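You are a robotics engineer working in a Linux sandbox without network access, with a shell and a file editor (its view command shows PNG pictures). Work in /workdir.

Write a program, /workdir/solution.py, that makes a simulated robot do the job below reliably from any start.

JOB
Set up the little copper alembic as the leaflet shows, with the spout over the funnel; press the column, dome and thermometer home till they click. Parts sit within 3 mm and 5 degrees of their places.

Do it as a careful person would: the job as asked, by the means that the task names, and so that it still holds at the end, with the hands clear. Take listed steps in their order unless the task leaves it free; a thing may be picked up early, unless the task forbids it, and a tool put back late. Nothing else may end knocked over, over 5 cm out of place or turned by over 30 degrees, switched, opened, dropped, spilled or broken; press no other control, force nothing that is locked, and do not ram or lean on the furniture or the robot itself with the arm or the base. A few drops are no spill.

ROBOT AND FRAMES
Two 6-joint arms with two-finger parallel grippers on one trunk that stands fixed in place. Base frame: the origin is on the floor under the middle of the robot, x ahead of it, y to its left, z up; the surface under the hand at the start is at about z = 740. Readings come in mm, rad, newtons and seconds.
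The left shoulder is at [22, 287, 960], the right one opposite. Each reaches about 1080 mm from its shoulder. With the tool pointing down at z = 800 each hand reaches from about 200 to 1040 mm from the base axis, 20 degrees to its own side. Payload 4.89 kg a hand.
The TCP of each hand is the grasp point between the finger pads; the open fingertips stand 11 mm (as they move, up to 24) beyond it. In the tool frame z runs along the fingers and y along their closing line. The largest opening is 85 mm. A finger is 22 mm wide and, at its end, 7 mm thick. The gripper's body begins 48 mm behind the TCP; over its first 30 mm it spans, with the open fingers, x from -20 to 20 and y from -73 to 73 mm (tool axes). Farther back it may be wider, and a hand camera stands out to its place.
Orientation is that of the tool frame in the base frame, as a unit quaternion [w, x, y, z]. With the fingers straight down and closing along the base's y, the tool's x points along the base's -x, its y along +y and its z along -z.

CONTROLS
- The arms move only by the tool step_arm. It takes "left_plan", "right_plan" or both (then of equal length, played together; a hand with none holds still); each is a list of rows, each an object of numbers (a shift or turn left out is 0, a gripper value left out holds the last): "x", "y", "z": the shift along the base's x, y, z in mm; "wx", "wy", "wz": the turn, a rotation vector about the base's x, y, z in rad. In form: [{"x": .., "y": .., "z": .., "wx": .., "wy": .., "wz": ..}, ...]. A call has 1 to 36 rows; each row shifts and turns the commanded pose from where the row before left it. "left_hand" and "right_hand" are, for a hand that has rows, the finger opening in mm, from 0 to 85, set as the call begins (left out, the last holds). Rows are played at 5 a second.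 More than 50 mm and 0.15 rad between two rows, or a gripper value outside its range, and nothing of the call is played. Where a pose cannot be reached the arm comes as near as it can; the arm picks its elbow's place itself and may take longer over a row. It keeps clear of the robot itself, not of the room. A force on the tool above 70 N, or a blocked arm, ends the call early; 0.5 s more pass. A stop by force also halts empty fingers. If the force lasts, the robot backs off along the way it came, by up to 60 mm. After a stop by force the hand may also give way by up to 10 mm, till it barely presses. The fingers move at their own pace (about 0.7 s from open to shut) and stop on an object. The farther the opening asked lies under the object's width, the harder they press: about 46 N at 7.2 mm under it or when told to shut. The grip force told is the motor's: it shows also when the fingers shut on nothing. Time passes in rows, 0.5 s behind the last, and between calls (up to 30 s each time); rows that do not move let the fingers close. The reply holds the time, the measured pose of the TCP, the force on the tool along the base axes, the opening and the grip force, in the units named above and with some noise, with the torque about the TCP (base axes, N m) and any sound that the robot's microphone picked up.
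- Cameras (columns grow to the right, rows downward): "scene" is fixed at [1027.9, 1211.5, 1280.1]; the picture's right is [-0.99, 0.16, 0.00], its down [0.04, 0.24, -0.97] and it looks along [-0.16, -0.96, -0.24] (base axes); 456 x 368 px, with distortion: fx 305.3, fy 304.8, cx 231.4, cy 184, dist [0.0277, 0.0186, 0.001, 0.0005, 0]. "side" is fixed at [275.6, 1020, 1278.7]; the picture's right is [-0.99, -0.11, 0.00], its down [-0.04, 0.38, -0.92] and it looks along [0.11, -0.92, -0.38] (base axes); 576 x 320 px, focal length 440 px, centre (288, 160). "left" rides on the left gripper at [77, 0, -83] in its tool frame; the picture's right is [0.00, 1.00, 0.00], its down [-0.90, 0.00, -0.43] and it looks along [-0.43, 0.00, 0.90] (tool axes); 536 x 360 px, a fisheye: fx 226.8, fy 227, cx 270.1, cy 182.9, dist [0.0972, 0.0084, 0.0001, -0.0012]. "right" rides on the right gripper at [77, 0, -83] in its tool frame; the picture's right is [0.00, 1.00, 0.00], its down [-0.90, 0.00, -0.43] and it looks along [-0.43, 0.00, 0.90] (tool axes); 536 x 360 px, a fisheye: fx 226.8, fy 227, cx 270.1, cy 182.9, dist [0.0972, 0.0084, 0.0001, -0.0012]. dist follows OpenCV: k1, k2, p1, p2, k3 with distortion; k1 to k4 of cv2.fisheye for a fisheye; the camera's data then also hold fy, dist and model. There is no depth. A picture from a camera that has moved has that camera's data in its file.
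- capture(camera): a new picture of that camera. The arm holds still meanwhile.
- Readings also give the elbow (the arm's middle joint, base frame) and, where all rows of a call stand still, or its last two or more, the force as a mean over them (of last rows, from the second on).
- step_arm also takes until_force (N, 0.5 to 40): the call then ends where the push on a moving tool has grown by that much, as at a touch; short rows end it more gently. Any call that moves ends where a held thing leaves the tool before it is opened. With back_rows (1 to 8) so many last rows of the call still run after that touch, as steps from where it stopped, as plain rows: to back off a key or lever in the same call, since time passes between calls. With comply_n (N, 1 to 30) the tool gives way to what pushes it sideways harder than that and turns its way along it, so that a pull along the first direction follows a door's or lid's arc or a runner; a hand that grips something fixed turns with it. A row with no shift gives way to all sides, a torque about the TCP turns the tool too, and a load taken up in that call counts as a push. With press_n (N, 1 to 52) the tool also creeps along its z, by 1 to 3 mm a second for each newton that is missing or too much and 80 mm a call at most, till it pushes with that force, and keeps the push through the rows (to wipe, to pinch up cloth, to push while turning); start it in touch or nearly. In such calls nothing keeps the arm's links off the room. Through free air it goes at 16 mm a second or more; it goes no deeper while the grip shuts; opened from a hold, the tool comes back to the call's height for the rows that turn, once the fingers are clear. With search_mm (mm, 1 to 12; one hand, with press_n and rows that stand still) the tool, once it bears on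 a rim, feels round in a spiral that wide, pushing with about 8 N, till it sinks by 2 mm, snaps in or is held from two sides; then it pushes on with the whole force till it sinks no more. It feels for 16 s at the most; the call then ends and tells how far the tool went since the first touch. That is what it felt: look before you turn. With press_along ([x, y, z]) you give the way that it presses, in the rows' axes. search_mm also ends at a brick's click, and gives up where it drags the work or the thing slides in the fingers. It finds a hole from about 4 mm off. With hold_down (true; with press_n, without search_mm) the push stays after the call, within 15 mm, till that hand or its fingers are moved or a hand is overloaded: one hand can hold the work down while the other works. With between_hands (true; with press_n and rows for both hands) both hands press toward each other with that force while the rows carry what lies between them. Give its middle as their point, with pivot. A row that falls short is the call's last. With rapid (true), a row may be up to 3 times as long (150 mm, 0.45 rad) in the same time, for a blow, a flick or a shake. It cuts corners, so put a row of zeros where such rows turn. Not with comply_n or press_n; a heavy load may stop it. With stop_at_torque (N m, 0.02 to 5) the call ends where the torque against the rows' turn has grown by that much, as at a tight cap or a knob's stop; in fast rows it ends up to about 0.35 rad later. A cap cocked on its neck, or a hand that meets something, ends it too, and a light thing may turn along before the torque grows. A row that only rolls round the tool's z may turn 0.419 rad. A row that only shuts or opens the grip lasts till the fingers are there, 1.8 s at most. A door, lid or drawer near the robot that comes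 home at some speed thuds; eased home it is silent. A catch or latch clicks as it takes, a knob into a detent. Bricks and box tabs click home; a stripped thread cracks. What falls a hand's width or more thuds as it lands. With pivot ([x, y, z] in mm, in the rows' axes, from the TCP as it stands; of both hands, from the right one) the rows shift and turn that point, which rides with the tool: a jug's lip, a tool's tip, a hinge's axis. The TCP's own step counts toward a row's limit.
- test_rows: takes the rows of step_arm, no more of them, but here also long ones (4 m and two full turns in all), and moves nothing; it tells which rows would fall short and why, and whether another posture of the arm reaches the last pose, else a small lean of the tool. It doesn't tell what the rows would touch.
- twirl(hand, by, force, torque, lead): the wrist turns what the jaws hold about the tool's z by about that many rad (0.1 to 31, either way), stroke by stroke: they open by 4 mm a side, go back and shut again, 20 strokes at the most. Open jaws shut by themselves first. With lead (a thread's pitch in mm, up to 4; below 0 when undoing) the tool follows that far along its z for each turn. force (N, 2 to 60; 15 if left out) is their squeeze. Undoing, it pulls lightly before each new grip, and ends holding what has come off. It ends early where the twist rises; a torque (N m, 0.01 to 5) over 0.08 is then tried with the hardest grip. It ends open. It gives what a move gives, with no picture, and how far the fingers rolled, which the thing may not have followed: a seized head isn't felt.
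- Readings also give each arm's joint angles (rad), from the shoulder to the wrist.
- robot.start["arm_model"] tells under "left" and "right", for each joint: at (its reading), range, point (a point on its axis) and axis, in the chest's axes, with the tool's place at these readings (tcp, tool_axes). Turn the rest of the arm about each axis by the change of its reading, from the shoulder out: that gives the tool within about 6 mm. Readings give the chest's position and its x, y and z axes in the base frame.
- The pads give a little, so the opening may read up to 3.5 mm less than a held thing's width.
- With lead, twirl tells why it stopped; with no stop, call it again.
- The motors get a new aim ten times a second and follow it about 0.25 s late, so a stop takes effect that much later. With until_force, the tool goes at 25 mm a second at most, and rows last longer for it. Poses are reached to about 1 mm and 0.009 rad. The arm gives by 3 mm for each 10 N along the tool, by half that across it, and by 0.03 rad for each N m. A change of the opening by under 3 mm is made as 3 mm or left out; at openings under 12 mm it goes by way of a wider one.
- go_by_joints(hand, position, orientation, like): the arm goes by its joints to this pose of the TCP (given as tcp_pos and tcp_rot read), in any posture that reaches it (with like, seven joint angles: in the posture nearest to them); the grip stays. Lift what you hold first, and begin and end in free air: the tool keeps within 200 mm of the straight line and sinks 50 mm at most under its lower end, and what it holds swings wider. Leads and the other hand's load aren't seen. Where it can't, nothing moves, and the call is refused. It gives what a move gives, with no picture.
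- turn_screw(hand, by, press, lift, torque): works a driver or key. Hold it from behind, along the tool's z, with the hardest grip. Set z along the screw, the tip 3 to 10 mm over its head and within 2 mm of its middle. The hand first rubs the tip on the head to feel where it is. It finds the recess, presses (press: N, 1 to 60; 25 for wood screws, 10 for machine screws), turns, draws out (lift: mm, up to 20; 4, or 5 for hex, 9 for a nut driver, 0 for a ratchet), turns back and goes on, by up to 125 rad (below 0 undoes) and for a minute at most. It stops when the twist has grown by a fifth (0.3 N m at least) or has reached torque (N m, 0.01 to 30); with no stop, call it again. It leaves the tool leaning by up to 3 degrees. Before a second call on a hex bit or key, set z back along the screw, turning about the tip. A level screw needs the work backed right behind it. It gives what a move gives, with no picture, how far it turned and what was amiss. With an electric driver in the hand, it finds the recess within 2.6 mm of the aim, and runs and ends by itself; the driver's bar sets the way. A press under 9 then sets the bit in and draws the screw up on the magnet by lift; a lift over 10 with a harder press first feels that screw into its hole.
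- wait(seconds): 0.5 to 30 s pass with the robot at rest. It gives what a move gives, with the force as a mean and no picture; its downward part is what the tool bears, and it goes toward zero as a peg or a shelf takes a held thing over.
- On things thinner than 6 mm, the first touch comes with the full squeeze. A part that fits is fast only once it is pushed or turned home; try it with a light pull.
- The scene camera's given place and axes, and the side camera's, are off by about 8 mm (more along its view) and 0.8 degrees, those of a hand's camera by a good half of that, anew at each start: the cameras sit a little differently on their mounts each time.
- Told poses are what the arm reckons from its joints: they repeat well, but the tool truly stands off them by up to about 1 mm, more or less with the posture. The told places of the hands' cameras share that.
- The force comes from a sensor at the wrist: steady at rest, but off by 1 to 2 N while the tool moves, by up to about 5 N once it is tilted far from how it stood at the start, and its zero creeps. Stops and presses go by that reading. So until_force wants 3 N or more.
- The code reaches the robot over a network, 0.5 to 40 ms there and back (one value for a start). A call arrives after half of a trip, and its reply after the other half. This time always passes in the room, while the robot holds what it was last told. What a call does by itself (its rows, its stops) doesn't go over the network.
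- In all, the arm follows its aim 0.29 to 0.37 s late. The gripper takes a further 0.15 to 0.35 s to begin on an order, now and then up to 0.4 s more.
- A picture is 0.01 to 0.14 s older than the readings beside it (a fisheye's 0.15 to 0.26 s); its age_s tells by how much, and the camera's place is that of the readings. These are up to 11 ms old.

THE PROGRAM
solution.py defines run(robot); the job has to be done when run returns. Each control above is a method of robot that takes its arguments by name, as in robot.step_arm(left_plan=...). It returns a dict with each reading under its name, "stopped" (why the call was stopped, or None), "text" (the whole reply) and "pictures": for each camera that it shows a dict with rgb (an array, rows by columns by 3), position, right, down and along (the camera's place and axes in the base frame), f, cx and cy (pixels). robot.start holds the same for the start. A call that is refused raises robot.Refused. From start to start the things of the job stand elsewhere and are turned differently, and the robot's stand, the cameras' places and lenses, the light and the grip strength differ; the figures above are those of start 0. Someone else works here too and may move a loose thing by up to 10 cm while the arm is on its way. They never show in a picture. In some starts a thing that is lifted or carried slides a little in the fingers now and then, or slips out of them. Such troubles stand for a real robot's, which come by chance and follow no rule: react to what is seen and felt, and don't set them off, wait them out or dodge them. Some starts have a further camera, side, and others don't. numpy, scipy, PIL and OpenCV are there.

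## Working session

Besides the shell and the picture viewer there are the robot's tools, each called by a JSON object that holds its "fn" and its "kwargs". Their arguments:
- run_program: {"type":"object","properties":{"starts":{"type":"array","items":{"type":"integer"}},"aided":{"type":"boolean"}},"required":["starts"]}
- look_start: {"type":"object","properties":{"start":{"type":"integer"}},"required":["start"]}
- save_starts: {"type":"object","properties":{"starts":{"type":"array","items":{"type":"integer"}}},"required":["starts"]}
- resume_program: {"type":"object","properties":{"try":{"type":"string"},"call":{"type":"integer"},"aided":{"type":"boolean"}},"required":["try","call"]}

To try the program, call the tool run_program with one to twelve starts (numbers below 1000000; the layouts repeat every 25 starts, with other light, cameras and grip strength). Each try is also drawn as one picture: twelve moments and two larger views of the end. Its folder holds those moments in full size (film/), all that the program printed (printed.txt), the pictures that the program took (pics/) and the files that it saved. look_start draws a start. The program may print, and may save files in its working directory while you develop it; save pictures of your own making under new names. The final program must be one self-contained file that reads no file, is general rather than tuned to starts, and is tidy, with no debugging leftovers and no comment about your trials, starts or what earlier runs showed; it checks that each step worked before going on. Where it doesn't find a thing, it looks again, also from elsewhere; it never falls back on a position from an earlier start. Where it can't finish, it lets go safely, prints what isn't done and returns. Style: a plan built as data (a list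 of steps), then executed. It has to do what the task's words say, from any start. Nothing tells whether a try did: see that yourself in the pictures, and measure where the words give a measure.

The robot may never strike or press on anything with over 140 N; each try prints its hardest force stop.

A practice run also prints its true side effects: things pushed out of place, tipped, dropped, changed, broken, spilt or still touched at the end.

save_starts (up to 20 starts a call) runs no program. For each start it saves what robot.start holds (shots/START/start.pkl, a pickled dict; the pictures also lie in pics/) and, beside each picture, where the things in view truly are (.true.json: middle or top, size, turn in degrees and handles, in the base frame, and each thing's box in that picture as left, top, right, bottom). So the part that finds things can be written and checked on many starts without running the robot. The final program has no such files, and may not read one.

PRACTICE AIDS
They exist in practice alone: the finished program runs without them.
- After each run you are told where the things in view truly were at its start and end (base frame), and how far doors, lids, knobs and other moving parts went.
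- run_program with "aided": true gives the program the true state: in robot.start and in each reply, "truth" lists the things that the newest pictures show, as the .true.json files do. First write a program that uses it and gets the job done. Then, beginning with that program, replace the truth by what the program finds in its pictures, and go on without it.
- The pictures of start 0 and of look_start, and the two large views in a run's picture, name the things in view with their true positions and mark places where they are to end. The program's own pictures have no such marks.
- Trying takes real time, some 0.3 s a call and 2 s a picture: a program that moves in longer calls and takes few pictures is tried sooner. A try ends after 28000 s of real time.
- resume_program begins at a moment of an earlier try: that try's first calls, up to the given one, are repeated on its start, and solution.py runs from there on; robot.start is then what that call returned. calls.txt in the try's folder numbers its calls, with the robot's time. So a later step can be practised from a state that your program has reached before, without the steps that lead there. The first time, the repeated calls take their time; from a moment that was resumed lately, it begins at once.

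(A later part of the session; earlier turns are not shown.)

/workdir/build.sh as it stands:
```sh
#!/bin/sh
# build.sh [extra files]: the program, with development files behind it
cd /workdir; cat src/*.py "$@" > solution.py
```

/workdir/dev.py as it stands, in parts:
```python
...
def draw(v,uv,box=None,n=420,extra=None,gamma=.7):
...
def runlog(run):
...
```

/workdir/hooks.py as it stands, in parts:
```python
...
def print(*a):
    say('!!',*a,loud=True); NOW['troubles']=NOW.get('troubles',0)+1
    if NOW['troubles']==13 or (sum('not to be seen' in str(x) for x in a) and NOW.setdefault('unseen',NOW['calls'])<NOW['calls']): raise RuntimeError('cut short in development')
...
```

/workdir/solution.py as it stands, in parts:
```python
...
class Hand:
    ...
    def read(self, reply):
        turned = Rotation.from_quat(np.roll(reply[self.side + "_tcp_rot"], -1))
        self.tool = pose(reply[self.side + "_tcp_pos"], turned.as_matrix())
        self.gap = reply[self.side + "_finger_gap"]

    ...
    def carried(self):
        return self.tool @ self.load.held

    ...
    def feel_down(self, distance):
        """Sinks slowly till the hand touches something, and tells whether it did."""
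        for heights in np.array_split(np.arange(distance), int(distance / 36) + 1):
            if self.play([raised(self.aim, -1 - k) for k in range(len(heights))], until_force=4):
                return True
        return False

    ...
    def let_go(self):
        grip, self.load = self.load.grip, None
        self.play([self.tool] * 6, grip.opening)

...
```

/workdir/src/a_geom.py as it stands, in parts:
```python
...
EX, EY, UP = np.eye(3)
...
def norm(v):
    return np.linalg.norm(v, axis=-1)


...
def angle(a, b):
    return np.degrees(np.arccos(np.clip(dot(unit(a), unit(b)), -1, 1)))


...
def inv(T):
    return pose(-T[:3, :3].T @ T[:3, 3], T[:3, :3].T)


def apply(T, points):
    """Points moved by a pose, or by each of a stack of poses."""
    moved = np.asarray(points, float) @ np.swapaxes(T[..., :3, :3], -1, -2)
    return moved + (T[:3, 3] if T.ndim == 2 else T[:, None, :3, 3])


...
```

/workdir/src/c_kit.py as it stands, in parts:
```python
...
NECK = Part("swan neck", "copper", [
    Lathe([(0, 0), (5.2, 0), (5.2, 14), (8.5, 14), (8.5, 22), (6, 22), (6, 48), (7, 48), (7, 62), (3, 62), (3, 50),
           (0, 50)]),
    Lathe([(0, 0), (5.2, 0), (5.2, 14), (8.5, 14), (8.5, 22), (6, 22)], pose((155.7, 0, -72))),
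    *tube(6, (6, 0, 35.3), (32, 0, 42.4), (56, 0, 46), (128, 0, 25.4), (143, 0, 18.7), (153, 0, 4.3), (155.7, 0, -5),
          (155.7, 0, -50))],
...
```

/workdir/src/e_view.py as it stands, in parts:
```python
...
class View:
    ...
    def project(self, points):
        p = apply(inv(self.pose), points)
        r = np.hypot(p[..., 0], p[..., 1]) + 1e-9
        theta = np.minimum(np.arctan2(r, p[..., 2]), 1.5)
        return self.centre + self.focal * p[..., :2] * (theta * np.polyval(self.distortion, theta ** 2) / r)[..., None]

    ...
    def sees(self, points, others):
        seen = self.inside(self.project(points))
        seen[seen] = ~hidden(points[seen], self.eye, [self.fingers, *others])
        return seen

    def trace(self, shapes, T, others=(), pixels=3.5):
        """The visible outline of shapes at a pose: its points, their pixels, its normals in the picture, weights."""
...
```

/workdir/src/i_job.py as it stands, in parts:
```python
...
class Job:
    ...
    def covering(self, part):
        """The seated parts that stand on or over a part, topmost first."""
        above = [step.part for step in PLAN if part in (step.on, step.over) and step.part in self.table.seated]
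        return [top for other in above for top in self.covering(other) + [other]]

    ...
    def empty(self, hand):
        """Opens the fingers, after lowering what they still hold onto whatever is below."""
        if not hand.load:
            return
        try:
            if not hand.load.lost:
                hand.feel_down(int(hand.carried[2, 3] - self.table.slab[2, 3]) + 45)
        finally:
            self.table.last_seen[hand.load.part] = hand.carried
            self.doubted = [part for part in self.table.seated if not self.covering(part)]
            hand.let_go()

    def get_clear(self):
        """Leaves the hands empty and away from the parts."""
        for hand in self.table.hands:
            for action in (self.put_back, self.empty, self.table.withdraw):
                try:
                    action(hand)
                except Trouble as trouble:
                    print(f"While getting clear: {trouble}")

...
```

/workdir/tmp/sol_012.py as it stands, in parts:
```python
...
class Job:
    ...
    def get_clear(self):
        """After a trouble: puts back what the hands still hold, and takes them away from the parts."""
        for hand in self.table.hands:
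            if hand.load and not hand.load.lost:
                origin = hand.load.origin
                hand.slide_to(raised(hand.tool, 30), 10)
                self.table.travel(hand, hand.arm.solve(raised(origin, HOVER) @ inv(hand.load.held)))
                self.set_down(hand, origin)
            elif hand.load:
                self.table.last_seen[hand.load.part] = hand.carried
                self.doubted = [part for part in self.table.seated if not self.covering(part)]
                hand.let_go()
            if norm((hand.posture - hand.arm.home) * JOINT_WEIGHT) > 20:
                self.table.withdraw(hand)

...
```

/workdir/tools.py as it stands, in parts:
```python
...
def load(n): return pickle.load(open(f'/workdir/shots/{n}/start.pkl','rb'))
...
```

```bash
cd /workdir; python - <<'E'
s=open('src/i_job.py').read()
old=s[s.index("        if hand.load:\n            if not hand.load.lost:"):s.index("    def get_clear(self):")]
new='''        if not hand.load:
            return
        try:
            if not hand.load.lost:
                hand.feel_down(int(hand.carried[2, 3] - self.table.slab[2, 3]) + 45)
        finally:
            self.table.last_seen[hand.load.part] = hand.carried
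            self.doubted = [part for part in self.table.seated if not self.covering(part)]
            hand.let_go()

'''
open('src/i_job.py','w').write(s.replace(old,new))
E
./build.sh hooks.py mishaps.py; python -c "import ast;ast.parse(open('solution.py').read())"
```

```text
(no output)
```

{"fn": "run_program", "kwargs": {"starts": [130,136,137,126,127,131], "aided": true}}

```text
start 130: the program ran to its end; ended at 2831 s after 890 calls; force stops 0; side effects: none; picture: runs/014_start130/film.png
truly, at the start (base frame, mm): spirit burner middle [531.0, 235.0, 771.0], turned -100.0 degrees; iron trivet middle [274.0, 392.0, 779.0], turned -109.0 degrees; still pot middle [498.0, 428.0, 791.0], turned -179.0 degrees; herb sieve middle [296.0, 73.0, 769.0], turned -120.0 degrees; cooler stand middle [642.0, 42.0, 793.0], turned -137.0 degrees; coil cooler middle [541.0, -328.0, 792.0], turned -63.0 degrees; little flask middle [317.0, -231.0, 781.0], turned -18.0 degrees; little funnel middle [371.0, -416.0, 753.0], turned -16.0 degrees; swan neck middle [305.0, -78.0, 819.0], turned -90.0 degrees; still column middle [435.0, 215.0, 776.0], turned -90.0 degrees; onion dome middle [315.0, 207.0, 793.0], turned -90.0 degrees; still thermometer middle [242.0, -323.0, 754.0], turned -81.0 degrees; alembic leaflet middle [731.0, -242.0, 873.0], turned -92.0 degrees; little blue t-shirt middle [736.0, 383.0, 775.0], its own corners (two of the hem, then the upper outer ends) [[661.0, 384.0, 742.0], [727.0, 390.0, 741.0], [789.0, 291.0, 741.0], [678.0, 465.0, 741.0]], the middle of its top edge [826.0, 360.0, 742.0], 21% lying open; stone slab middle [475.0, 0.0, 764.0], turned -90.0 degrees; alembic work board middle [420.0, 0.0, 790.0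], turned -90.0 degrees
truly, at the end (base frame, mm): spirit burner middle [490.0, 70.0, 793.0], turned -100.0 degrees; iron trivet middle [491.0, 70.0, 803.0], turned 28.0 degrees; still pot middle [490.0, 70.0, 872.0], turned 152.0 degrees; herb sieve middle [490.0, 70.0, 914.0], turned -106.0 degrees; cooler stand middle [504.0, -85.0, 825.0], turned -138.0 degrees; coil cooler middle [485.0, -85.0, 914.0], turned -90.0 degrees; little flask middle [436.0, -85.0, 803.0], turned -32.0 degrees; little funnel middle [437.0, -85.0, 838.0], turned -92.0 degrees; swan neck middle [498.0, -7.0, 1010.0], turned -84.0 degrees; still column middle [490.0, 70.0, 931.0], turned -54.0 degrees; onion dome middle [490.0, 70.0, 988.0], turned -106.0 degrees; still thermometer middle [490.0, 70.0, 1079.0], turned 157.0 degrees
[0 0s cpu3] drop ['funnel', 'swan neck', 'cooler'] lay ['column', 'flask']
[191 676s cpu139] !! While setting the sieve: the sieve has been moved
[468 1527s cpu223] !! While setting the funnel: test drop of funnel
[603 1951s cpu270] !! While setting the cooler: test drop of cooler
[692 2228s cpu303] !! While setting the swan neck: test drop of swan neck
[771 2471s cpu335] !! While setting the thermometer: the thermometer is not where it was
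[890 2831s cpu357] !! The alembic is set up.
[890 2831s cpu357] end

start 136: the program ran to its end; ended at 2645 s after 843 calls; force stops 0; side effects: none; picture: runs/014_start136/film.png
truly, at the start (base frame, mm): spirit burner middle [616.0, 194.0, 771.0], turned 54.0 degrees; iron trivet middle [365.0, 334.0, 778.0], turned 82.0 degrees; still pot middle [638.0, 317.0, 795.0], turned -50.0 degrees; herb sieve middle [379.0, 16.0, 769.0], turned 79.0 degrees; cooler stand middle [626.0, -484.0, 797.0], turned -11.0 degrees; coil cooler middle [610.0, -308.0, 792.0], turned -162.0 degrees; little flask middle [417.0, -412.0, 781.0], turned -153.0 degrees; little funnel middle [481.0, -316.0, 768.0], turned 101.0 degrees; swan neck middle [405.0, -128.0, 819.0], turned -90.0 degrees; still column middle [535.0, 165.0, 776.0], turned -90.0 degrees; onion dome middle [386.0, 164.0, 793.0], turned -11.0 degrees; still thermometer middle [341.0, -247.0, 754.0], turned -10.0 degrees; stone slab middle [575.0, -50.0, 764.0], turned -90.0 degrees; alembic work board middle [520.0, -50.0, 790.0], turned -90.0 degrees; alembic leaflet middle [873.0, -317.0, 873.0], turned -99.0 degrees
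truly, at the end (base frame, mm): spirit burner middle [590.0, 20.0, 793.0], turned 70.0 degrees; iron trivet middle [590.0, 21.0, 803.0], turned -158.0 degrees; still pot middle [590.0, 20.0, 872.0], turned -50.0 degrees; herb sieve middle [591.0, 20.0, 914.0], turned 22.0 degrees; cooler stand middle [605.0, -134.0, 825.0], turned 37.0 degrees; coil cooler middle [585.0, -134.0, 914.0], turned -90.0 degrees; little flask middle [535.0, -135.0, 803.0], turned -123.0 degrees; little funnel middle [535.0, -135.0, 838.0], turned 117.0 degrees; swan neck middle [428.0, -86.0, 778.0], turned -92.0 degrees; still column middle [590.0, 20.0, 931.0], turned -105.0 degrees; onion dome middle [590.0, 20.0, 988.0], turned -27.0 degrees; still thermometer middle [341.0, -247.0, 754.0], turned -10.0 degrees; alembic work board middle [520.0, -50.0, 790.0], turned -90.0 degrees
[0 0s cpu2] drop ['thermometer', 'swan neck', 'cooler'] lay ['sieve', 'stand']
[475 1427s cpu193] !! While setting the cooler: test drop of cooler
[560 1673s cpu228] !! While setting the swan neck: test drop of swan neck
[682 2100s cpu293] !! While setting the swan neck: the swan neck is not to be seen
[727 2265s cpu309] !! While setting the swan neck: the swan neck is not where it was
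[843 2645s cpu366] !! While setting the swan neck: the swan neck is not to be seen
[843 2645s cpu366] cut short in development
[843 2645s cpu366] end

start 137: the program ran to its end; ended at 1865 s after 640 calls; force stops 0; side effects: none; picture: runs/014_start137/film.png
truly, at the start (base frame, mm): spirit burner middle [759.0, 197.0, 761.0], turned 87.0 degrees; iron trivet middle [407.0, 108.0, 781.0], turned 95.0 degrees; still pot middle [456.0, 279.0, 791.0], turned -74.0 degrees; herb sieve middle [599.0, -90.0, 769.0], turned -61.0 degrees; cooler stand middle [1002.0, -159.0, 803.0], turned -27.0 degrees; coil cooler middle [1073.0, -303.0, 786.0], turned -84.0 degrees; little flask middle [829.0, -211.0, 781.0], turned -49.0 degrees; little funnel middle [893.0, -179.0, 768.0], turned 139.0 degrees; swan neck middle [695.0, -193.0, 819.0], turned -45.0 degrees; still column middle [558.0, 151.0, 776.0], turned -153.0 degrees; onion dome middle [499.0, -2.0, 793.0], turned -1.0 degrees; still thermometer middle [1008.0, -372.0, 754.0], turned 77.0 degrees; little blue t-shirt middle [674.0, 438.0, 775.0], its own corners (two of the hem, then the upper outer ends) [[620.0, 386.0, 742.0], [663.0, 436.0, 741.0], [776.0, 411.0, 741.0], [575.0, 455.0, 741.0]], the middle of its top edge [753.0, 485.0, 742.0], 21% lying open; stone slab middle [760.0, -18.0, 764.0], turned -45.0 degrees; alembic work board middle [721.0, -57.0, 790.0], turned -45.0 degrees
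truly, at the end (base frame, mm): spirit burner middle [721.0, 42.0, 793.0], turned 88.0 degrees; iron trivet middle [721.0, 43.0, 803.0], turned 141.0 degrees; still pot middle [722.0, 43.0, 872.0], turned -88.0 degrees; herb sieve middle [722.0, 44.0, 914.0], turned -59.0 degrees; cooler stand middle [842.0, -57.0, 825.0], turned 47.0 degrees; coil cooler middle [827.0, -71.0, 914.0], turned -45.0 degrees; little flask middle [792.0, -105.0, 803.0], turned -31.0 degrees; little funnel middle [791.0, -105.0, 838.0], turned 80.0 degrees; swan neck middle [781.0, -7.0, 1010.0], turned -39.0 degrees; still column middle [722.0, 43.0, 931.0], turned -168.0 degrees; onion dome middle [722.0, 43.0, 988.0], turned 15.0 degrees; still thermometer middle [722.0, 43.0, 1079.0], turned 87.0 degrees
[0 0s cpu2] drop ['thermometer', 'funnel', 'cooler'] lay ['flask']
[369 1112s cpu164] !! While setting the funnel: test drop of funnel
[453 1351s cpu185] !! While setting the cooler: test drop of cooler
[568 1669s cpu218] !! While setting the thermometer: test drop of thermometer
[640 1866s cpu234] !! The alembic is set up.
[640 1866s cpu234] end

start 126: the program ran to its end; ended at 2441 s after 765 calls; force stops 0; side effects: none; picture: runs/014_start126/film.png
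truly, at the start (base frame, mm): spirit burner middle [675.0, 282.0, 771.0], turned 113.0 degrees; iron trivet middle [447.0, 428.0, 781.0], turned 163.0 degrees; still pot middle [622.0, 404.0, 795.0], turned -178.0 degrees; herb sieve middle [418.0, 148.0, 769.0], turned 22.0 degrees; cooler stand middle [655.0, -219.0, 803.0], turned -176.0 degrees; coil cooler middle [647.0, -369.0, 786.0], turned -141.0 degrees; little flask middle [539.0, -327.0, 781.0], turned -79.0 degrees; little funnel middle [467.0, -154.0, 768.0], turned -93.0 degrees; swan neck middle [455.0, -28.0, 819.0], turned -90.0 degrees; still column middle [585.0, 265.0, 776.0], turned -90.0 degrees; onion dome middle [472.0, 307.0, 793.0], turned -93.0 degrees; still thermometer middle [405.0, -227.0, 764.0], turned -153.0 degrees; stone slab middle [625.0, 50.0, 764.0], turned -90.0 degrees; little blue t-shirt middle [886.0, 433.0, 775.0], its own corners (two of the hem, then the upper outer ends) [[811.0, 434.0, 742.0], [877.0, 440.0, 741.0], [939.0, 341.0, 741.0], [828.0, 515.0, 741.0]], the middle of its top edge [976.0, 410.0, 742.0], 21% lying open; alembic work board middle [570.0, 50.0, 790.0], turned -90.0 degrees; alembic leaflet middle [931.0, -188.0, 873.0], turned -86.0 degrees
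truly, at the end (base frame, mm): spirit burner middle [640.0, 119.0, 793.0], turned 112.0 degrees; iron trivet middle [640.0, 120.0, 803.0], turned 163.0 degrees; still pot middle [641.0, 121.0, 872.0], turned 166.0 degrees; herb sieve middle [642.0, 121.0, 914.0], turned 73.0 degrees; cooler stand middle [655.0, -34.0, 825.0], turned -161.0 degrees; coil cooler middle [634.0, -34.0, 914.0], turned -89.0 degrees; little flask middle [586.0, -35.0, 803.0], turned -50.0 degrees; little funnel middle [586.0, -35.0, 838.0], turned -60.0 degrees; swan neck middle [838.0, 44.0, 748.0], turned -150.0 degrees; still column middle [641.0, 121.0, 931.0], turned 37.0 degrees; onion dome middle [641.0, 121.0, 988.0], turned -105.0 degrees; still thermometer middle [405.0, -227.0, 764.0], turned -153.0 degrees
[0 0s cpu2] drop ['funnel', 'swan neck', 'sieve'] lay ['column', 'dome']
[147 464s cpu104] !! While setting the sieve: test drop of sieve
[219 691s cpu125] !! While setting the column: the column slipped out of the fingers
[449 1389s cpu186] !! While setting the funnel: test drop of funnel
[530 1651s cpu210] !! While setting the cooler: the right hand has no room to take the cooler
[556 1737s cpu219] !! While setting the cooler: the cooler slipped out of the fingers
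[659 2051s cpu256] !! While setting the swan neck: test drop of swan neck
[730 2276s cpu289] !! While setting the swan neck: the swan neck is not where it was
[757 2367s cpu323] !! While setting the swan neck: no hand can take the swan neck
[759 2395s cpu334] !! While setting the swan neck: no hand can take the swan neck
[761 2411s cpu346] !! While setting the swan neck: no hand can take the swan neck
[763 2427s cpu357] !! While setting the swan neck: no hand can take the swan neck
[765 2441s cpu370] !! While setting the swan neck: no hand can take the swan neck
[765 2441s cpu370] !! Giving up: no hand can take the swan neck
[765 2441s cpu370] cut short in development
[765 2441s cpu370] end

start 127: the program ran to its end; ended at 2144 s after 733 calls; force stops 0; side effects: none; picture: runs/014_start127/film.png
truly, at the start (base frame, mm): spirit burner middle [577.0, 202.0, 771.0], turned -11.0 degrees; iron trivet middle [331.0, 429.0, 777.0], turned 126.0 degrees; still pot middle [515.0, 388.0, 795.0], turned -60.0 degrees; herb sieve middle [312.0, 85.0, 769.0], turned -124.0 degrees; cooler stand middle [526.0, -271.0, 803.0], turned -123.0 degrees; coil cooler middle [556.0, -380.0, 792.0], turned 88.0 degrees; little flask middle [412.0, -255.0, 781.0], turned -105.0 degrees; little funnel middle [388.0, -380.0, 768.0], turned -138.0 degrees; swan neck middle [305.0, -78.0, 819.0], turned -90.0 degrees; still column middle [444.0, 244.0, 776.0], turned -103.0 degrees; onion dome middle [315.0, 207.0, 793.0], turned -90.0 degrees; still thermometer middle [284.0, -362.0, 764.0], turned 26.0 degrees; little blue t-shirt middle [736.0, 383.0, 775.0], its own corners (two of the hem, then the upper outer ends) [[661.0, 384.0, 742.0], [727.0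, 390.0, 741.0], [789.0, 291.0, 741.0], [678.0, 465.0, 741.0]], the middle of its top edge [826.0, 360.0, 742.0], 21% lying open; alembic leaflet middle [767.0, -191.0, 873.0], turned -77.0 degrees; stone slab middle [475.0, 0.0, 764.0], turned -90.0 degrees; alembic work board middle [420.0, 0.0, 790.0], turned -90.0 degrees
truly, at the end (base frame, mm): spirit burner middle [491.0, 69.0, 793.0], turned 4.0 degrees; iron trivet middle [491.0, 70.0, 803.0], turned 166.0 degrees; still pot middle [491.0, 70.0, 872.0], turned -74.0 degrees; herb sieve middle [492.0, 69.0, 914.0], turned 84.0 degrees; cooler stand middle [506.0, -85.0, 825.0], turned -48.0 degrees; coil cooler middle [485.0, -85.0, 914.0], turned -90.0 degrees; little flask middle [435.0, -85.0, 803.0], turned -89.0 degrees; little funnel middle [435.0, -86.0, 838.0], turned 157.0 degrees; swan neck middle [498.0, -8.0, 1010.0], turned -85.0 degrees; still column middle [491.0, 70.0, 931.0], turned -133.0 degrees; onion dome middle [491.0, 70.0, 988.0], turned -106.0 degrees; still thermometer middle [491.0, 70.0, 1078.0], turned -84.0 degrees
[0 0s cpu2] drop ['funnel', 'thermometer', 'cooler'] lay ['sieve', 'trivet']
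[79 269s cpu86] !! While setting the trivet: the trivet has been moved
[401 1161s cpu175] !! While setting the funnel: test drop of funnel
[448 1311s cpu191] !! While setting the funnel: the funnel has been moved
[520 1523s cpu210] !! While setting the cooler: test drop of cooler
[655 1928s cpu251] !! While setting the thermometer: test drop of thermometer
[733 2144s cpu268] !! The alembic is set up.
[733 2144s cpu268] end

start 131: the program ran to its end; ended at 1755 s after 547 calls; force stops 0; side effects: herb still stand on the floor; picture: runs/014_start131/film.png
truly, at the start (base frame, mm): spirit burner middle [633.0, 41.0, 761.0], turned -127.0 degrees; iron trivet middle [346.0, 269.0, 781.0], turned 51.0 degrees; still pot middle [526.0, 312.0, 793.0], turned -135.0 degrees; herb sieve middle [333.0, 10.0, 769.0], turned 38.0 degrees; cooler stand middle [530.0, -325.0, 803.0], turned -90.0 degrees; coil cooler middle [466.0, -468.0, 792.0], turned -161.0 degrees; little flask middle [374.0, -356.0, 781.0], turned 45.0 degrees; little funnel middle [338.0, -498.0, 768.0], turned -33.0 degrees; swan neck middle [305.0, -178.0, 819.0], turned -90.0 degrees; still column middle [405.0, 135.0, 776.0], turned -35.0 degrees; onion dome middle [275.0, 127.0, 793.0], turned -31.0 degrees; still thermometer middle [238.0, -294.0, 754.0], turned -26.0 degrees; alembic leaflet middle [748.0, -323.0, 873.0], turned -87.0 degrees; stone slab middle [475.0, -100.0, 764.0], turned -90.0 degrees; alembic work board middle [420.0, -100.0, 790.0], turned -90.0 degrees; little blue t-shirt middle [736.0, 283.0, 775.0], its own corners (two of the hem, then the upper outer ends) [[661.0, 284.0, 742.0], [727.0, 290.0, 741.0], [789.0, 191.0, 741.0], [678.0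, 365.0, 741.0]], the middle of its top edge [826.0, 260.0, 742.0], 21% lying open
truly, at the end (base frame, mm): spirit burner middle [491.0, -30.0, 793.0], turned -111.0 degrees; iron trivet middle [491.0, -29.0, 803.0], turned 68.0 degrees; still pot middle [491.0, -30.0, 872.0], turned 23.0 degrees; herb sieve middle [492.0, -31.0, 914.0], turned 114.0 degrees; cooler stand middle [35.0, 918.0, 53.0], turned 6.0 degrees; coil cooler middle [466.0, -468.0, 792.0], turned -161.0 degrees; little flask middle [436.0, -185.0, 803.0], turned 76.0 degrees; little funnel middle [338.0, -498.0, 768.0], turned -33.0 degrees; swan neck middle [305.0, -178.0, 819.0], turned -90.0 degrees; still column middle [491.0, -30.0, 931.0], turned -50.0 degrees; onion dome middle [491.0, -30.0, 988.0], turned -62.0 degrees; still thermometer middle [238.0, -294.0, 754.0], turned -26.0 degrees; stone slab middle [475.0, -100.0, 764.0], turned -90.0 degrees; alembic work board middle [420.0, -100.0, 790.0], turned -90.0 degrees; alembic leaflet middle [748.0, -323.0, 873.0], turned -87.0 degrees
[0 0s cpu2] drop ['swan neck', 'thermometer', 'cooler'] lay ['stand', 'pot']
[326 1001s cpu176] !! While setting the stand: the left arm fell short
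[327 1003s cpu176] !! While getting clear: the left arm fell short
[438 1372s cpu219] !! While setting the stand: the stand is not to be seen
[547 1755s cpu266] !! While setting the stand: the stand is not to be seen
[547 1755s cpu266] cut short in development
[547 1755s cpu266] end
```

```bash
cd /workdir; grep -n 'stand\|robot:\|!!' runs/014_start131/log.txt | grep -v search | cut -c1-260 | tail -32; cat tmp/calls.py
```

```text
1:[0 0s cpu2] drop ['swan neck', 'thermometer', 'cooler'] lay ['stand', 'pot']
96:[231 711s cpu134]    robot: ['heard: snap'] at [490.8, -29.4, 940.8] gap 70.0 of 8 rows /do:column/press
115:[266 808s cpu140]    robot: ['heard: snap'] at [491.6, -28.8, 1035.3] gap 20.7 of 8 rows /do:dome/press
131:[311 935s cpu150]  measure stand [  55.  -225.8  -21.6] tilt 0.5 hd -0.1 [53, 61] like 59 ([530.0, -325.0, 803.0], 0)
132:[311 935s cpu151]  carry stand left grip 0 39.5 lean 45.0 52.0
133:[314 946s cpu151]   gone? stand False [ 60.  436.4]
134:[314 946s cpu152]  measure stand [  55.1 -225.9  -21.8] tilt 0.6 hd -0.3 [55, 61, 61] like 60 ([530.0, -325.0, 803.0], 0)
135:[317 952s cpu152]   gone? stand False [ 68.2 336.7]
136:[318 955s cpu152]   forget stand
138:[324 996s cpu173]  fetched stand for [  3.  320.   14.8] tilt 90.0 hd 0.0
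140:[326 1001s cpu176] !! While setting the stand: the left arm fell short
141:[327 1001s cpu176]    TRUTH moved cooler stand [406.0, 239.0, 806.0] [409.0, 239.0, 826.0] 48
142:[327 1003s cpu176] !! While getting clear: the left arm fell short
143:[328 1003s cpu176]    TRUTH moved cooler stand [409.0, 239.0, 826.0] [409.0, 239.0, 807.0] 48
145:[329 1008s cpu176]    TRUTH moved cooler stand [409.0, 239.0, 807.0] [262.0, 650.0, 145.0] 177
146:[329 1010s cpu176]    robot: ['heard: thud'] at [373.5, 219.5, 839.8] gap 85.2 of 6 rows /get_clear
147:[330 1010s cpu176]    TRUTH moved cooler stand [262.0, 650.0, 145.0] [35.0, 918.0, 53.0] 180
148:[330 1014s cpu176]    robot: ['heard: thud'] at [324.6, 194.3, 882.2] gap 85.2 of 13 rows /get_clear
169:[438 1372s cpu219] !! While setting the stand: the stand is not to be seen
190:[547 1755s cpu266] !! While setting the stand: the stand is not to be seen
import sys,pickle,glob,numpy as np
L=pickle.load(open(glob.glob(f'/workdir/runs/{sys.argv[1]}*/log.pkl')[0],'rb'))
for c in L['calls']:
    if int(sys.argv[2])<=c['n']<=int(sys.argv[3]):
        print(c['n'],c['tag'].split('/')[-1],c['rows'],{k:v for k,v in c['ask'].items() if k!='press_along'},c['tcp_pos'],'gap',c['finger_gap'],'F',c['wrist_force'],'M',c['wrist_torque'],(c['stopped'] or '')[:50])
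```

```bash
cd /workdir; sed -n 136,148p runs/014_start131/log.txt | cut -c1-200; python tmp/calls.py 014_start131 317 331 | cut -c1-220
```

```text
[318 955s cpu152]   forget stand
[319 955s cpu152]   load [-0.2  0.  -0.4  0.2  0.   0.2] gap 73.6
[324 996s cpu173]  fetched stand for [  3.  320.   14.8] tilt 90.0 hd 0.0
[325 996s cpu176]   load [-0.2  0.  -0.4  0.2  0.   0.2] gap 73.6
[326 1001s cpu176] !! While setting the stand: the left arm fell short
[327 1001s cpu176]    TRUTH moved cooler stand [406.0, 239.0, 806.0] [409.0, 239.0, 826.0] 48
[327 1003s cpu176] !! While getting clear: the left arm fell short
[328 1003s cpu176]    TRUTH moved cooler stand [409.0, 239.0, 826.0] [409.0, 239.0, 807.0] 48
[328 1008s cpu176]   touch True [  2.5 320.   65.6] tilt 90.0 hd -90.2 [1.2, 1.0, -4.0]
[329 1008s cpu176]    TRUTH moved cooler stand [409.0, 239.0, 807.0] [262.0, 650.0, 145.0] 177
[329 1010s cpu176]    robot: ['heard: thud'] at [373.5, 219.5, 839.8] gap 85.2 of 6 rows /get_clear
[330 1010s cpu176]    TRUTH moved cooler stand [262.0, 650.0, 145.0] [35.0, 918.0, 53.0] 180
[330 1014s cpu176]    robot: ['heard: thud'] at [324.6, 194.3, 882.2] gap 85.2 of 13 rows /get_clear
318 fetch:stand 6 {'left_hand': 60.0} [532.1, -322.6, 854.2] gap 73.6 F [2.2, -0.2, 2.6] M [0.03, 0.08, -0.03] 
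320 fetch:stand 12 {} [532.1, -322.3, 908.8] gap 73.6 F [0.6, 0.7, -2.5] M [0.06, 0.07, -0.02] 
321 fetch:stand 13 {} [533.7, -229.8, 1037.9] gap 73.6 F [2.1, 0.3, -3.1] M [0.0, 0.43, -0.07] 
322 fetch:stand 27 {} [539.8, 218.6, 942.7] gap 73.6 F [2.0, 0.3, -4.6] M [-0.21, 0.29, 0.04] 
323 fetch:stand 18 {} [471.2, 201.0, 864.7] gap 73.6 F [1.9, 0.9, -4.8] M [-0.1, 0.23, -0.01] 
324 fetch:stand 18 {} [374.8, 219.7, 843.8] gap 73.6 F [1.6, 1.0, -4.3] M [-0.19, 0.27, -0.03] 
326 set_down 6 {} [369.9, 218.2, 837.9] gap 73.6 F [-10.1, -0.4, 23.6] M [0.48, -0.32, 0.1] 
327 get_clear 8 {} [374.0, 219.7, 858.8] gap 73.6 F [1.5, 1.4, -5.1] M [-0.18, 0.18, -0.06] 
328 feel_down 33 {'until_force': 4} [373.5, 219.5, 839.8] gap 73.6 F [1.2, 1.0, -4.0] M [-0.16, 0.16, -0.05] stopped in row 22 (left hand): the force on the to
329 get_clear 6 {'left_hand': 85.0} [373.5, 219.5, 839.8] gap 85.2 F [1.3, 1.0, -0.6] M [-0.07, 0.05, -0.03] 
330 get_clear 13 {} [324.6, 194.3, 882.2] gap 85.2 F [1.6, 1.1, -1.2] M [-0.05, 0.02, -0.01] 
331 get_clear 11 {} [324.5, 194.1, 934.9] gap 85.2 F [2.0, 1.2, -1.1] M [-0.1, 0.07, -0.04] 
```

```bash
cd /workdir; grep -n 'swan\|!!' runs/014_start136/log.txt | cut -c1-200 | tail -22; grep -n 'swan\|!!' runs/014_start126/log.txt | cut -c1-200 | tail -18;  grep -n 'swan' runs/014_start130/log.txt | cut -c1-200 | tail -18
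```

```text
213:[550 1652s cpu226]  measure swan neck [-169.6   -0.1   55.2] tilt 0.3 hd -89.8 [64, 64] like 64 ([405.0, -128.0, 819.0], 0)
214:[550 1652s cpu226]  carry swan neck left grip 0 1.6 lean 0.0 0.0
215:[552 1657s cpu227]   gone? swan neck False [ 69.8 500.7]
216:[552 1657s cpu227]  measure swan neck [-169.2   -0.1   55. ] tilt 0.1 hd -90.0 [63, 64, 71] like 66 ([405.0, -128.0, 819.0], 0)
217:[555 1664s cpu228]   gone? swan neck False [ 62.6 744.1]
218:[556 1666s cpu228]   forget swan neck
220:[560 1673s cpu228]    robot: ['heard: thud'] at [452.2, -97.0, 979.1] gap 35.6 of 5 rows /do:swan neck/fetch:swan neck/fetch:swan neck
221:[560 1673s cpu228] !! While setting the swan neck: test drop of swan neck
222:[576 1721s cpu241]  search swan neck [ -37.  -344.6   59.8] tilt 0.7 hd -75.8 33 [63, 62, 57, 56] ([428.0, -86.0, 778.0], 26)
223:[588 1766s cpu253]  search swan neck [-222.1 -143.4   57.6] tilt 5.6 hd 66.3 26 [54, 51, 47, 46] ([428.0, -86.0, 778.0], 26)
225:[635 1941s cpu272]  search swan neck [-56.9 502.4  42.5] tilt 7.5 hd 73.9 41 [58, 51, 44, 41] ([428.0, -86.0, 778.0], 26)
228:[682 2100s cpu292]  search swan neck [-107.8  403.6   44.4] tilt 4.1 hd 81.8 30 [58, 50, 49, 48] ([428.0, -86.0, 778.0], 26)
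230:[682 2100s cpu293] !! While setting the swan neck: the swan neck is not to be seen
231:[697 2160s cpu303]  search swan neck [ -20.8 -393.4   60. ] tilt 5.9 hd -37.4 49 [61, 60, 60, 60] ([428.0, -86.0, 778.0], 26)
234:[714 2223s cpu307]  carry swan neck right grip 0 10.8 lean 26.0 30.0
236:[727 2265s cpu309]   forget swan neck
237:[727 2265s cpu309] !! While setting the swan neck: the swan neck is not where it was
238:[739 2286s cpu321]  search swan neck [-175.8 -459.4   53. ] tilt 6.2 hd -132.6 45 [53, 52, 50, 49] ([428.0, -86.0, 778.0], 26)
239:[750 2319s cpu332]  search swan neck [ -13.2 -398.4   63.2] tilt 7.2 hd -42.2 41 [60, 58, 58, 57] ([428.0, -86.0, 778.0], 26)
241:[796 2490s cpu348]  search swan neck [ -26.1 -400.9   61.2] tilt 7.0 hd -35.4 44 [54, 54, 53, 50] ([428.0, -86.0, 778.0], 26)
244:[843 2645s cpu365]  search swan neck [ -12.2 -398.6   61.8] tilt 4.5 hd -38.3 42 [50, 50, 49, 49] ([428.0, -86.0, 778.0], 26)
246:[843 2645s cpu366] !! While setting the swan neck: the swan neck is not to be seen
247:[695 2188s cpu283]  carry swan neck left grip 2 42.3 lean 25.0 60.0
248:[697 2193s cpu283]   gone? swan neck False [ 49.6 646.4]
249:[697 2193s cpu284]  measure swan neck [-148.6   49.7  -16.6] tilt 72.1 hd -65.6 [54, 60, 53] like 56 ([502.0, 25.0, 764.0], 71)
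250:[700 2200s cpu284]   gone? swan neck False [ 50.9 320.2]
251:[701 2202s cpu284]   forget swan neck
253:[706 2216s cpu285]  fetched swan neck for [ 15.  70. 245.] tilt 0.0 hd -84.5
257:[713 2234s cpu287]    robot: ['stopped in row 8 (left hand): it sank and bears again, or is held from two sides; the commanded pose is now the measured one'] at [646.8, -32.9, 1004.1] gap 12.0 of 
262:[722 2252s cpu287]    robot: ['heard: thud, thud'] at [647.2, -32.9, 1002.7] gap 35.5 of 6 rows /do:swan neck
263:[730 2276s cpu289]   forget swan neck
264:[730 2276s cpu289] !! While setting the swan neck: the swan neck is not where it was
265:[746 2327s cpu299]  search swan neck [282.7  43.3 -36.6] tilt 85.2 hd -149.3 29 [59, 58, 58, 58] ([838.0, 44.0, 748.0], 92)
266:[757 2367s cpu313]  search swan neck [276.5  39.9 -22.6] tilt 91.8 hd -150.2 69 [69, 69, 69, 69] ([838.0, 44.0, 748.0], 92)
267:[757 2367s cpu323] !! While setting the swan neck: no hand can take the swan neck
268:[759 2395s cpu334] !! While setting the swan neck: no hand can take the swan neck
269:[761 2411s cpu346] !! While setting the swan neck: no hand can take the swan neck
270:[763 2427s cpu357] !! While setting the swan neck: no hand can take the swan neck
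271:[765 2441s cpu370] !! While setting the swan neck: no hand can take the swan neck
272:[765 2441s cpu370] !! Giving up: no hand can take the swan neck
255:[682 2203s cpu301]  carry swan neck left grip 0 1.6 lean 1.0 0.0
256:[684 2211s cpu301]   gone? swan neck False [ 68.7 470.4]
257:[684 2211s cpu302]  measure swan neck [-169.9   -1.9   52.7] tilt 1.2 hd -89.9 [53, 66, 66] like 60 ([305.0, -78.0, 819.0], 0)
258:[687 2218s cpu302]   gone? swan neck False [ 59.3 689.1]
259:[688 2221s cpu302]   forget swan neck
261:[692 2228s cpu303]    robot: ['heard: thud'] at [394.3, -38.1, 1015.5] gap 35.6 of 5 rows /do:swan neck/fetch:swan neck/fetch:swan neck
262:[692 2228s cpu303] !! While setting the swan neck: test drop of swan neck
263:[707 2268s cpu317]  search swan neck [-150.3   51.5  -18. ] tilt 72.8 hd -64.5 51 [51, 50, 50, 50] ([352.0, -21.0, 764.0], 72)
266:[723 2333s cpu322]  carry swan neck left grip 5 50.7 lean 26.0 60.0
267:[729 2355s cpu324]  measure swan neck [-149.6   50.9  -17. ] tilt 72.6 hd -64.2 [54, 59] like 57 ([352.0, -21.0, 764.0], 72)
268:[729 2355s cpu324]  carry swan neck left grip 5 51.3 lean 25.0 60.0
269:[731 2360s cpu324]   gone? swan neck False [ 51.4 618.1]
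270:[731 2360s cpu325]  measure swan neck [-149.7   50.8  -17.3] tilt 72.5 hd -64.1 [54, 59, 51] like 55 ([352.0, -21.0, 764.0], 72)
271:[734 2366s cpu325]   gone? swan neck False [ 54.7 316.8]
272:[735 2369s cpu325]   forget swan neck
274:[740 2386s cpu330]  fetched swan neck for [ 15.  70. 245.] tilt 0.0 hd -84.5
278:[756 2425s cpu331]  measure swan neck [ 15.5  69.1 244.4] tilt 1.0 hd -83.4 [54, 63, 57] like 58 ([498.0, -7.0, 1010.0], 2)
280:[764 2451s cpu333]  measure swan neck [ 15.3  70.5 244.8] tilt 1.4 hd -83.6 [50, 49, 54] like 52 ([498.0, -7.0, 1010.0], 2)
```

```bash
cd /workdir; rm -f tmp/a.png; cat > tmp/v7.py <<'E'
exec(open('/workdir/dev.py').read())
rows=[]
for run,pt,c0 in [('014_start136',[428,-86,778],560),('014_start126',[838,44,748],659)]:
    V,L=runlog(run); pt=np.array(pt,float); V=[v for v in V if v.e['call']>c0 and v.sees(pt[None],[])[0]]
    V=sorted(V,key=lambda v:norm(v.eye-pt))[:8:2]
    rows.append(np.hstack([draw(v,None,(*v.project(pt),125*227/norm(v.eye-pt)),280) for v in V]))
cv2.imwrite('tmp/a.png',np.vstack(rows)[...,::-1])
E
python tmp/v7.py
```

```text
(no output)
```

View /workdir/tmp/a.png

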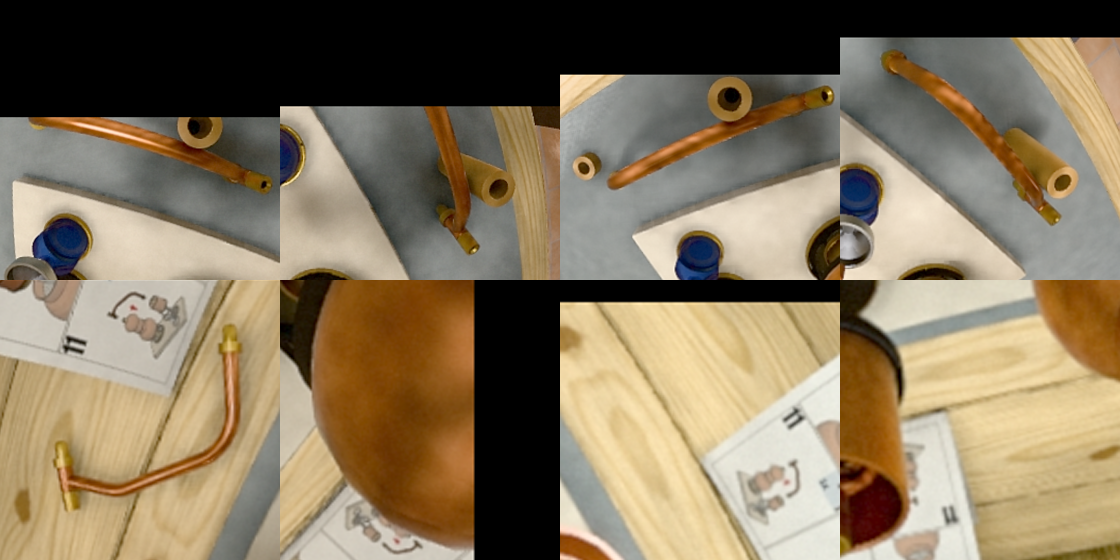

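```bash
cd /workdir; sed -n 240,264p runs/014_start126/log.txt | cut -c1-220; python tmp/calls.py 014_start126 707 723 | cut -c1-200
```

```text
[659 2051s cpu256]    robot: ['heard: thud'] at [528.7, 8.0, 1019.5] gap 35.5 of 5 rows /do:swan neck/fetch:swan neck/fetch:swan neck
[659 2051s cpu256] !! While setting the swan neck: test drop of swan neck
[674 2095s cpu274]  search swan neck [-147.7   48.6  -19.3] tilt 71.3 hd -65.7 57 [57, 55, 55, 55] ([502.0, 25.0, 764.0], 71)
[682 2137s cpu275]  measure dome [ 15.7  71.  172.9] tilt 0.2 hd -0.3 [67, 67, 69] like 69 ([641.0, 121.0, 988.0], 0)
[690 2164s cpu279]  measure cooler [ 30.6 -85.  100. ] tilt 0.1 hd -178.8 [68, 51, 63] like 64 ([635.0, -35.0, 914.0], 0)
[690 2164s cpu281]  carry swan neck left grip 5 49.9 lean 25.0 60.0
[695 2188s cpu282]  measure swan neck [-148.7   49.6  -17.2] tilt 71.9 hd -65.5 [54, 61] like 57 ([502.0, 25.0, 764.0], 71)
[695 2188s cpu283]  carry swan neck left grip 2 42.3 lean 25.0 60.0
[697 2193s cpu283]   gone? swan neck False [ 49.6 646.4]
[697 2193s cpu284]  measure swan neck [-148.6   49.7  -16.6] tilt 72.1 hd -65.6 [54, 60, 53] like 56 ([502.0, 25.0, 764.0], 71)
[700 2200s cpu284]   gone? swan neck False [ 50.9 320.2]
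[701 2202s cpu284]   forget swan neck
[702 2202s cpu284]   load [ 1.1  0.   3.9 -0.2  0.8  0.2] gap 12.0
[706 2216s cpu285]  fetched swan neck for [ 15.  70. 245.] tilt 0.0 hd -84.5
[707 2216s cpu287]   load [10.7 -0.   1.5 -0.1 -8.3  0. ] gap 12.0
[711 2228s cpu287]   touch True [ 15.   70.3 258.4] tilt 0.1 hd -84.6 [0.1, -2.8, -1.2]
[712 2230s cpu287]   press 7 [ 14.3  70.5 257.8] tilt 0.4 hd -84.6 [0.2, -2.8, 5.7] 12.0
[713 2234s cpu287]    robot: ['stopped in row 8 (left hand): it sank and bears again, or is held from two sides; the commanded pose is now the measured one'] at [646.8, -32.9, 1004.1] gap 12.0 of 8 rows /do:swan neck/sea
[713 2234s cpu287]   press 10 4 [ 16.3  69.3 253. ] tilt 2.8 hd -84.6 [0.3, -3.8, -1.5] 12.0
[715 2236s cpu287]   load [ 0.5  0.1 -0.9 -0.2  1.8  0.1] gap 12.0
[720 2248s cpu287]   touch True [ 14.8  70.1 252. ] tilt 0.5 hd -84.5 [0.4, -3.3, -1.7]
[721 2250s cpu287]   press 7 [ 15.3  69.5 250.8] tilt 1.6 hd -84.6 [0.5, -2.5, 6.6] 12.0
[722 2252s cpu287]    robot: ['heard: thud, thud'] at [647.2, -32.9, 1002.7] gap 35.5 of 6 rows /do:swan neck
[730 2276s cpu289]   forget swan neck
[730 2276s cpu289] !! While setting the swan neck: the swan neck is not where it was
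708 seat:swan neck 12 {} [645.5, -32.9, 1035.5] gap 12.0 F [-0.4, -2.9, -3.0] M [0.15, -0.3, 0.31] 
709 seat:swan neck 4 {} [645.5, -32.3, 1029.8] gap 12.0 F [-0.4, -2.3, -3.2] M [0.08, -0.32, 0.24] 
710 seat:swan neck 4 {} [645.5, -32.3, 1029.9] gap 12.0 F [-0.4, -2.3, -3.4] M [0.08, -0.35, 0.24] 
711 feel_down 19 {'until_force': 4} [645.2, -32.7, 1016.3] gap 12.0 F [0.1, -2.8, -1.2] M [0.19, -0.26, 0.31] stopped in row 17 (left hand): the force on the to
712 press 8 {'press_n': 7} [644.7, -32.5, 1016.2] gap 12.0 F [0.2, -2.8, 5.7] M [0.18, -0.32, 0.31] 
713 press 8 {'press_n': 10, 'search_mm': 4} [646.8, -32.9, 1004.1] gap 12.0 F [0.3, -3.8, -1.5] M [0.05, -0.36, 0.25] stopped in row 8 (left hand): it sank and bears ag
714 seat:swan neck 10 {} [647.3, -32.4, 1028.7] gap 12.0 F [0.2, -1.8, -3.9] M [0.05, -0.36, 0.16] 
716 seat:swan neck 6 {} [647.1, -33.4, 1029.2] gap 12.0 F [-0.4, -2.8, -3.2] M [0.13, -0.32, 0.28] 
717 seat:swan neck 4 {} [647.0, -33.4, 1029.2] gap 12.0 F [-0.3, -2.8, -3.3] M [0.12, -0.32, 0.28] 
718 seat:swan neck 4 {} [647.0, -33.4, 1029.2] gap 12.0 F [-0.2, -2.7, -3.2] M [0.13, -0.3, 0.27] 
719 feel_down 19 {'until_force': 4} [646.6, -33.7, 1009.9] gap 12.0 F [0.9, -2.1, -3.1] M [0.16, -0.34, 0.26] 
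720 feel_down 18 {'until_force': 4} [646.7, -33.0, 1007.5] gap 12.0 F [0.4, -3.3, -1.7] M [0.36, -0.26, 0.24] stopped in row 6 (left hand): the force on the too
721 press 8 {'press_n': 7} [647.0, -33.3, 1003.5] gap 12.0 F [0.5, -2.5, 6.6] M [1.14, -0.39, 0.31] 
722 do:swan neck 6 {'left_hand': 35.8} [647.2, -32.9, 1002.7] gap 35.5 F [-0.4, -2.7, -2.3] M [0.17, -0.35, 0.27] 
723 do:swan neck 13 {} [592.6, -25.6, 1046.4] gap 35.5 F [0.5, -2.5, -2.1] M [0.18, -0.25, 0.23] 
```

```bash
cd /workdir; cat tmp/c.py tmp/feas.py; rm -f tmp/a.png; cat > tmp/v8.py <<'E'
exec(open('/workdir/dev.py').read())
V,L=runlog('014_start126'); ims=[]
for v in V:
    if v.e['call'] in (702,707,715):
        T=v.tool@v.e['held'][1]; t=[t for t in v.e['truth'] if t['name']=='swan neck']
        print(v.e['call'],apply(T,NECK.middle),angle(T[:3,2],UP),t and {k:t[0][k] for k in('centre','tilt','yaw')},'closing in neck frame',(inv(T)@v.tool)[:3,1],'approach',(inv(T)@v.tool)[:3,2])
        ims.append(draw(v,v.trace(NECK.shapes,T)[1],(268,180,230),380))
cv2.imwrite('tmp/a.png',np.hstack(ims)[...,::-1])
E
python tmp/v8.py
```

```text
import sys; sys.path.insert(0,'/workdir')
from dev import *
def job_at(run,call):
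    V,L=runlog(run); st=load(0); st=dict(st)
    class R: start=st
    J=Job.__new__(Job); t=J.table=Table.__new__(Table); t.hands=[Hand(R,'left'),Hand(R,'right')]; t.slab,t.leaflet=L['slab'],L['leaflet']
    v=[v for v in V if v.e['call']<=call][-1]; t.places={PARTS[k]:T for k,T in (v.e['places'] if call<9999 else L['places']).items()}; t.seated=set(); t.last_seen={}
    return J
if __name__=='__main__':
    J=job_at('012_start80',9999); t=J.table; T=t.places[FUNNEL]; print(inv(t.slab)@T); g=FUNNEL.grips[0]; h=t.hands[1]
    tools=(T@g.grasps).reshape(-1,4,4); lean=angle(tools[:,:3,2],-UP); rest={o:p for o,p in t.places.items() if o is not FUNNEL}
    wide=t.room(h,g.opening,{**rest,FUNNEL:T}); w2=t.room(h,g.opening,rest); shut=t.room(h,g.width,rest); ok=np.flatnonzero(lean<65)
    C=np.c_[[np.array(g.slants)[ok//24],ok%24*15,lean[ok],wide.clearance_at(tools[ok]),w2.clearance_at(tools[ok]),shut.clearance_at(tools[ok]),wide.clearance_at(backed(tools[ok],70)),shut.clearance_at(raised(tools[ok],55))]].T
    print(C[np.argsort(-C[:,3:].min(1))[:12]].round(1))
import sys; sys.path.insert(0,'/workdir'); sys.path.insert(0,'/workdir/tmp')
from c import *
def rests(part):
    com=part.skin.mean(0)
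    if not part.round: return [turn(EX,90),turn(EX,-90)]
    H=np.array([(lambda T:apply(T,com)[2]-apply(T,part.core)[:,2].min())(turn(EY,-t)) for t in range(181)]); P=np.r_[H[3:0:-1],H,H[-2:-5:-1]]
    return [turn(EY,-t) for t in range(1,181) if H[t]<=P[t:t+7].min() and t>20]
class Stop(Exception): pass
run=sys.argv[1]; V,L=runlog(run); rng=np.random.default_rng(0)
for step in PLAN:
    part=step.part
    if len(sys.argv)>2 and part.name[:4] not in sys.argv[2]: continue
    call=[v.e['call'] for v in V if v.tag.startswith('/do:'+part.name)][0]; J=job_at(run,call); t=J.table; T0=t.places[part]; goal=step.pose(t.slab)
    def fetch(hand,part,T): raise Stop(T)
    J.fetch=fetch
    for A in rests(part):
        out=''; t0=time.time()
        for k in range(4):
            spots=t.free_spots(part)+[pose(T0[:3,3]*[1,1,0]+[0,0,t.slab[2,3]-22])]; spot=spots[k%len(spots)]
            T=turn(UP,rng.uniform(0,360))@A@pose(-part.middle); t.places[part]=spot@raised(T,-apply(T,part.skin)[:,2].min())
            c=J.best_carry(part,t.places[part],goal,t.hands)
            if c: out+=f' D{part.grips.index(c.grip)}:{angle(c.pick[:3,2],-UP):.0f}/{angle(c.place[:3,2],-UP):.0f}'; continue
            try: J.set_aside(part,goal)
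            except Stop as e: U=e.args[0]; out+=f" A{angle(U[:3,2],UP):.0f}"; U=[r for a,r in t.resting_places(part) if np.allclose(a,U)][0]; out+=f">{angle(U[:3,2],UP):.0f}"+('+' if J.best_carry(part,U,goal,t.hands) else '?')
            except Trouble: out+=' NONE'
        print(part.name,int(angle(A[:3,2],UP)),out,f'{time.time()-t0:.0f}s',flush=True)
702 [503.91  27.57 766.01] 72.05836808353672 {'centre': [502.0, 25.0, 764.0], 'tilt': 71, 'yaw': -66.0} closing in neck frame [-0.97  0.26  0.  ] approach [ 0.22  0.84 -0.5 ]
707 [ 646.67   42.9  1067.7 ] 0.35531979886153203 {'centre': [649.0, 41.0, 1066.0], 'tilt': 2, 'yaw': -85.0} closing in neck frame [-0.97  0.26  0.  ] approach [ 0.22  0.84 -0.5 ]
715 [ 648.79   43.23 1041.69] 2.847882358782287 {'centre': [655.0, 41.0, 1044.0], 'tilt': 9, 'yaw': -85.0} closing in neck frame [-0.97  0.26  0.  ] approach [ 0.2   0.75 -0.63]
```

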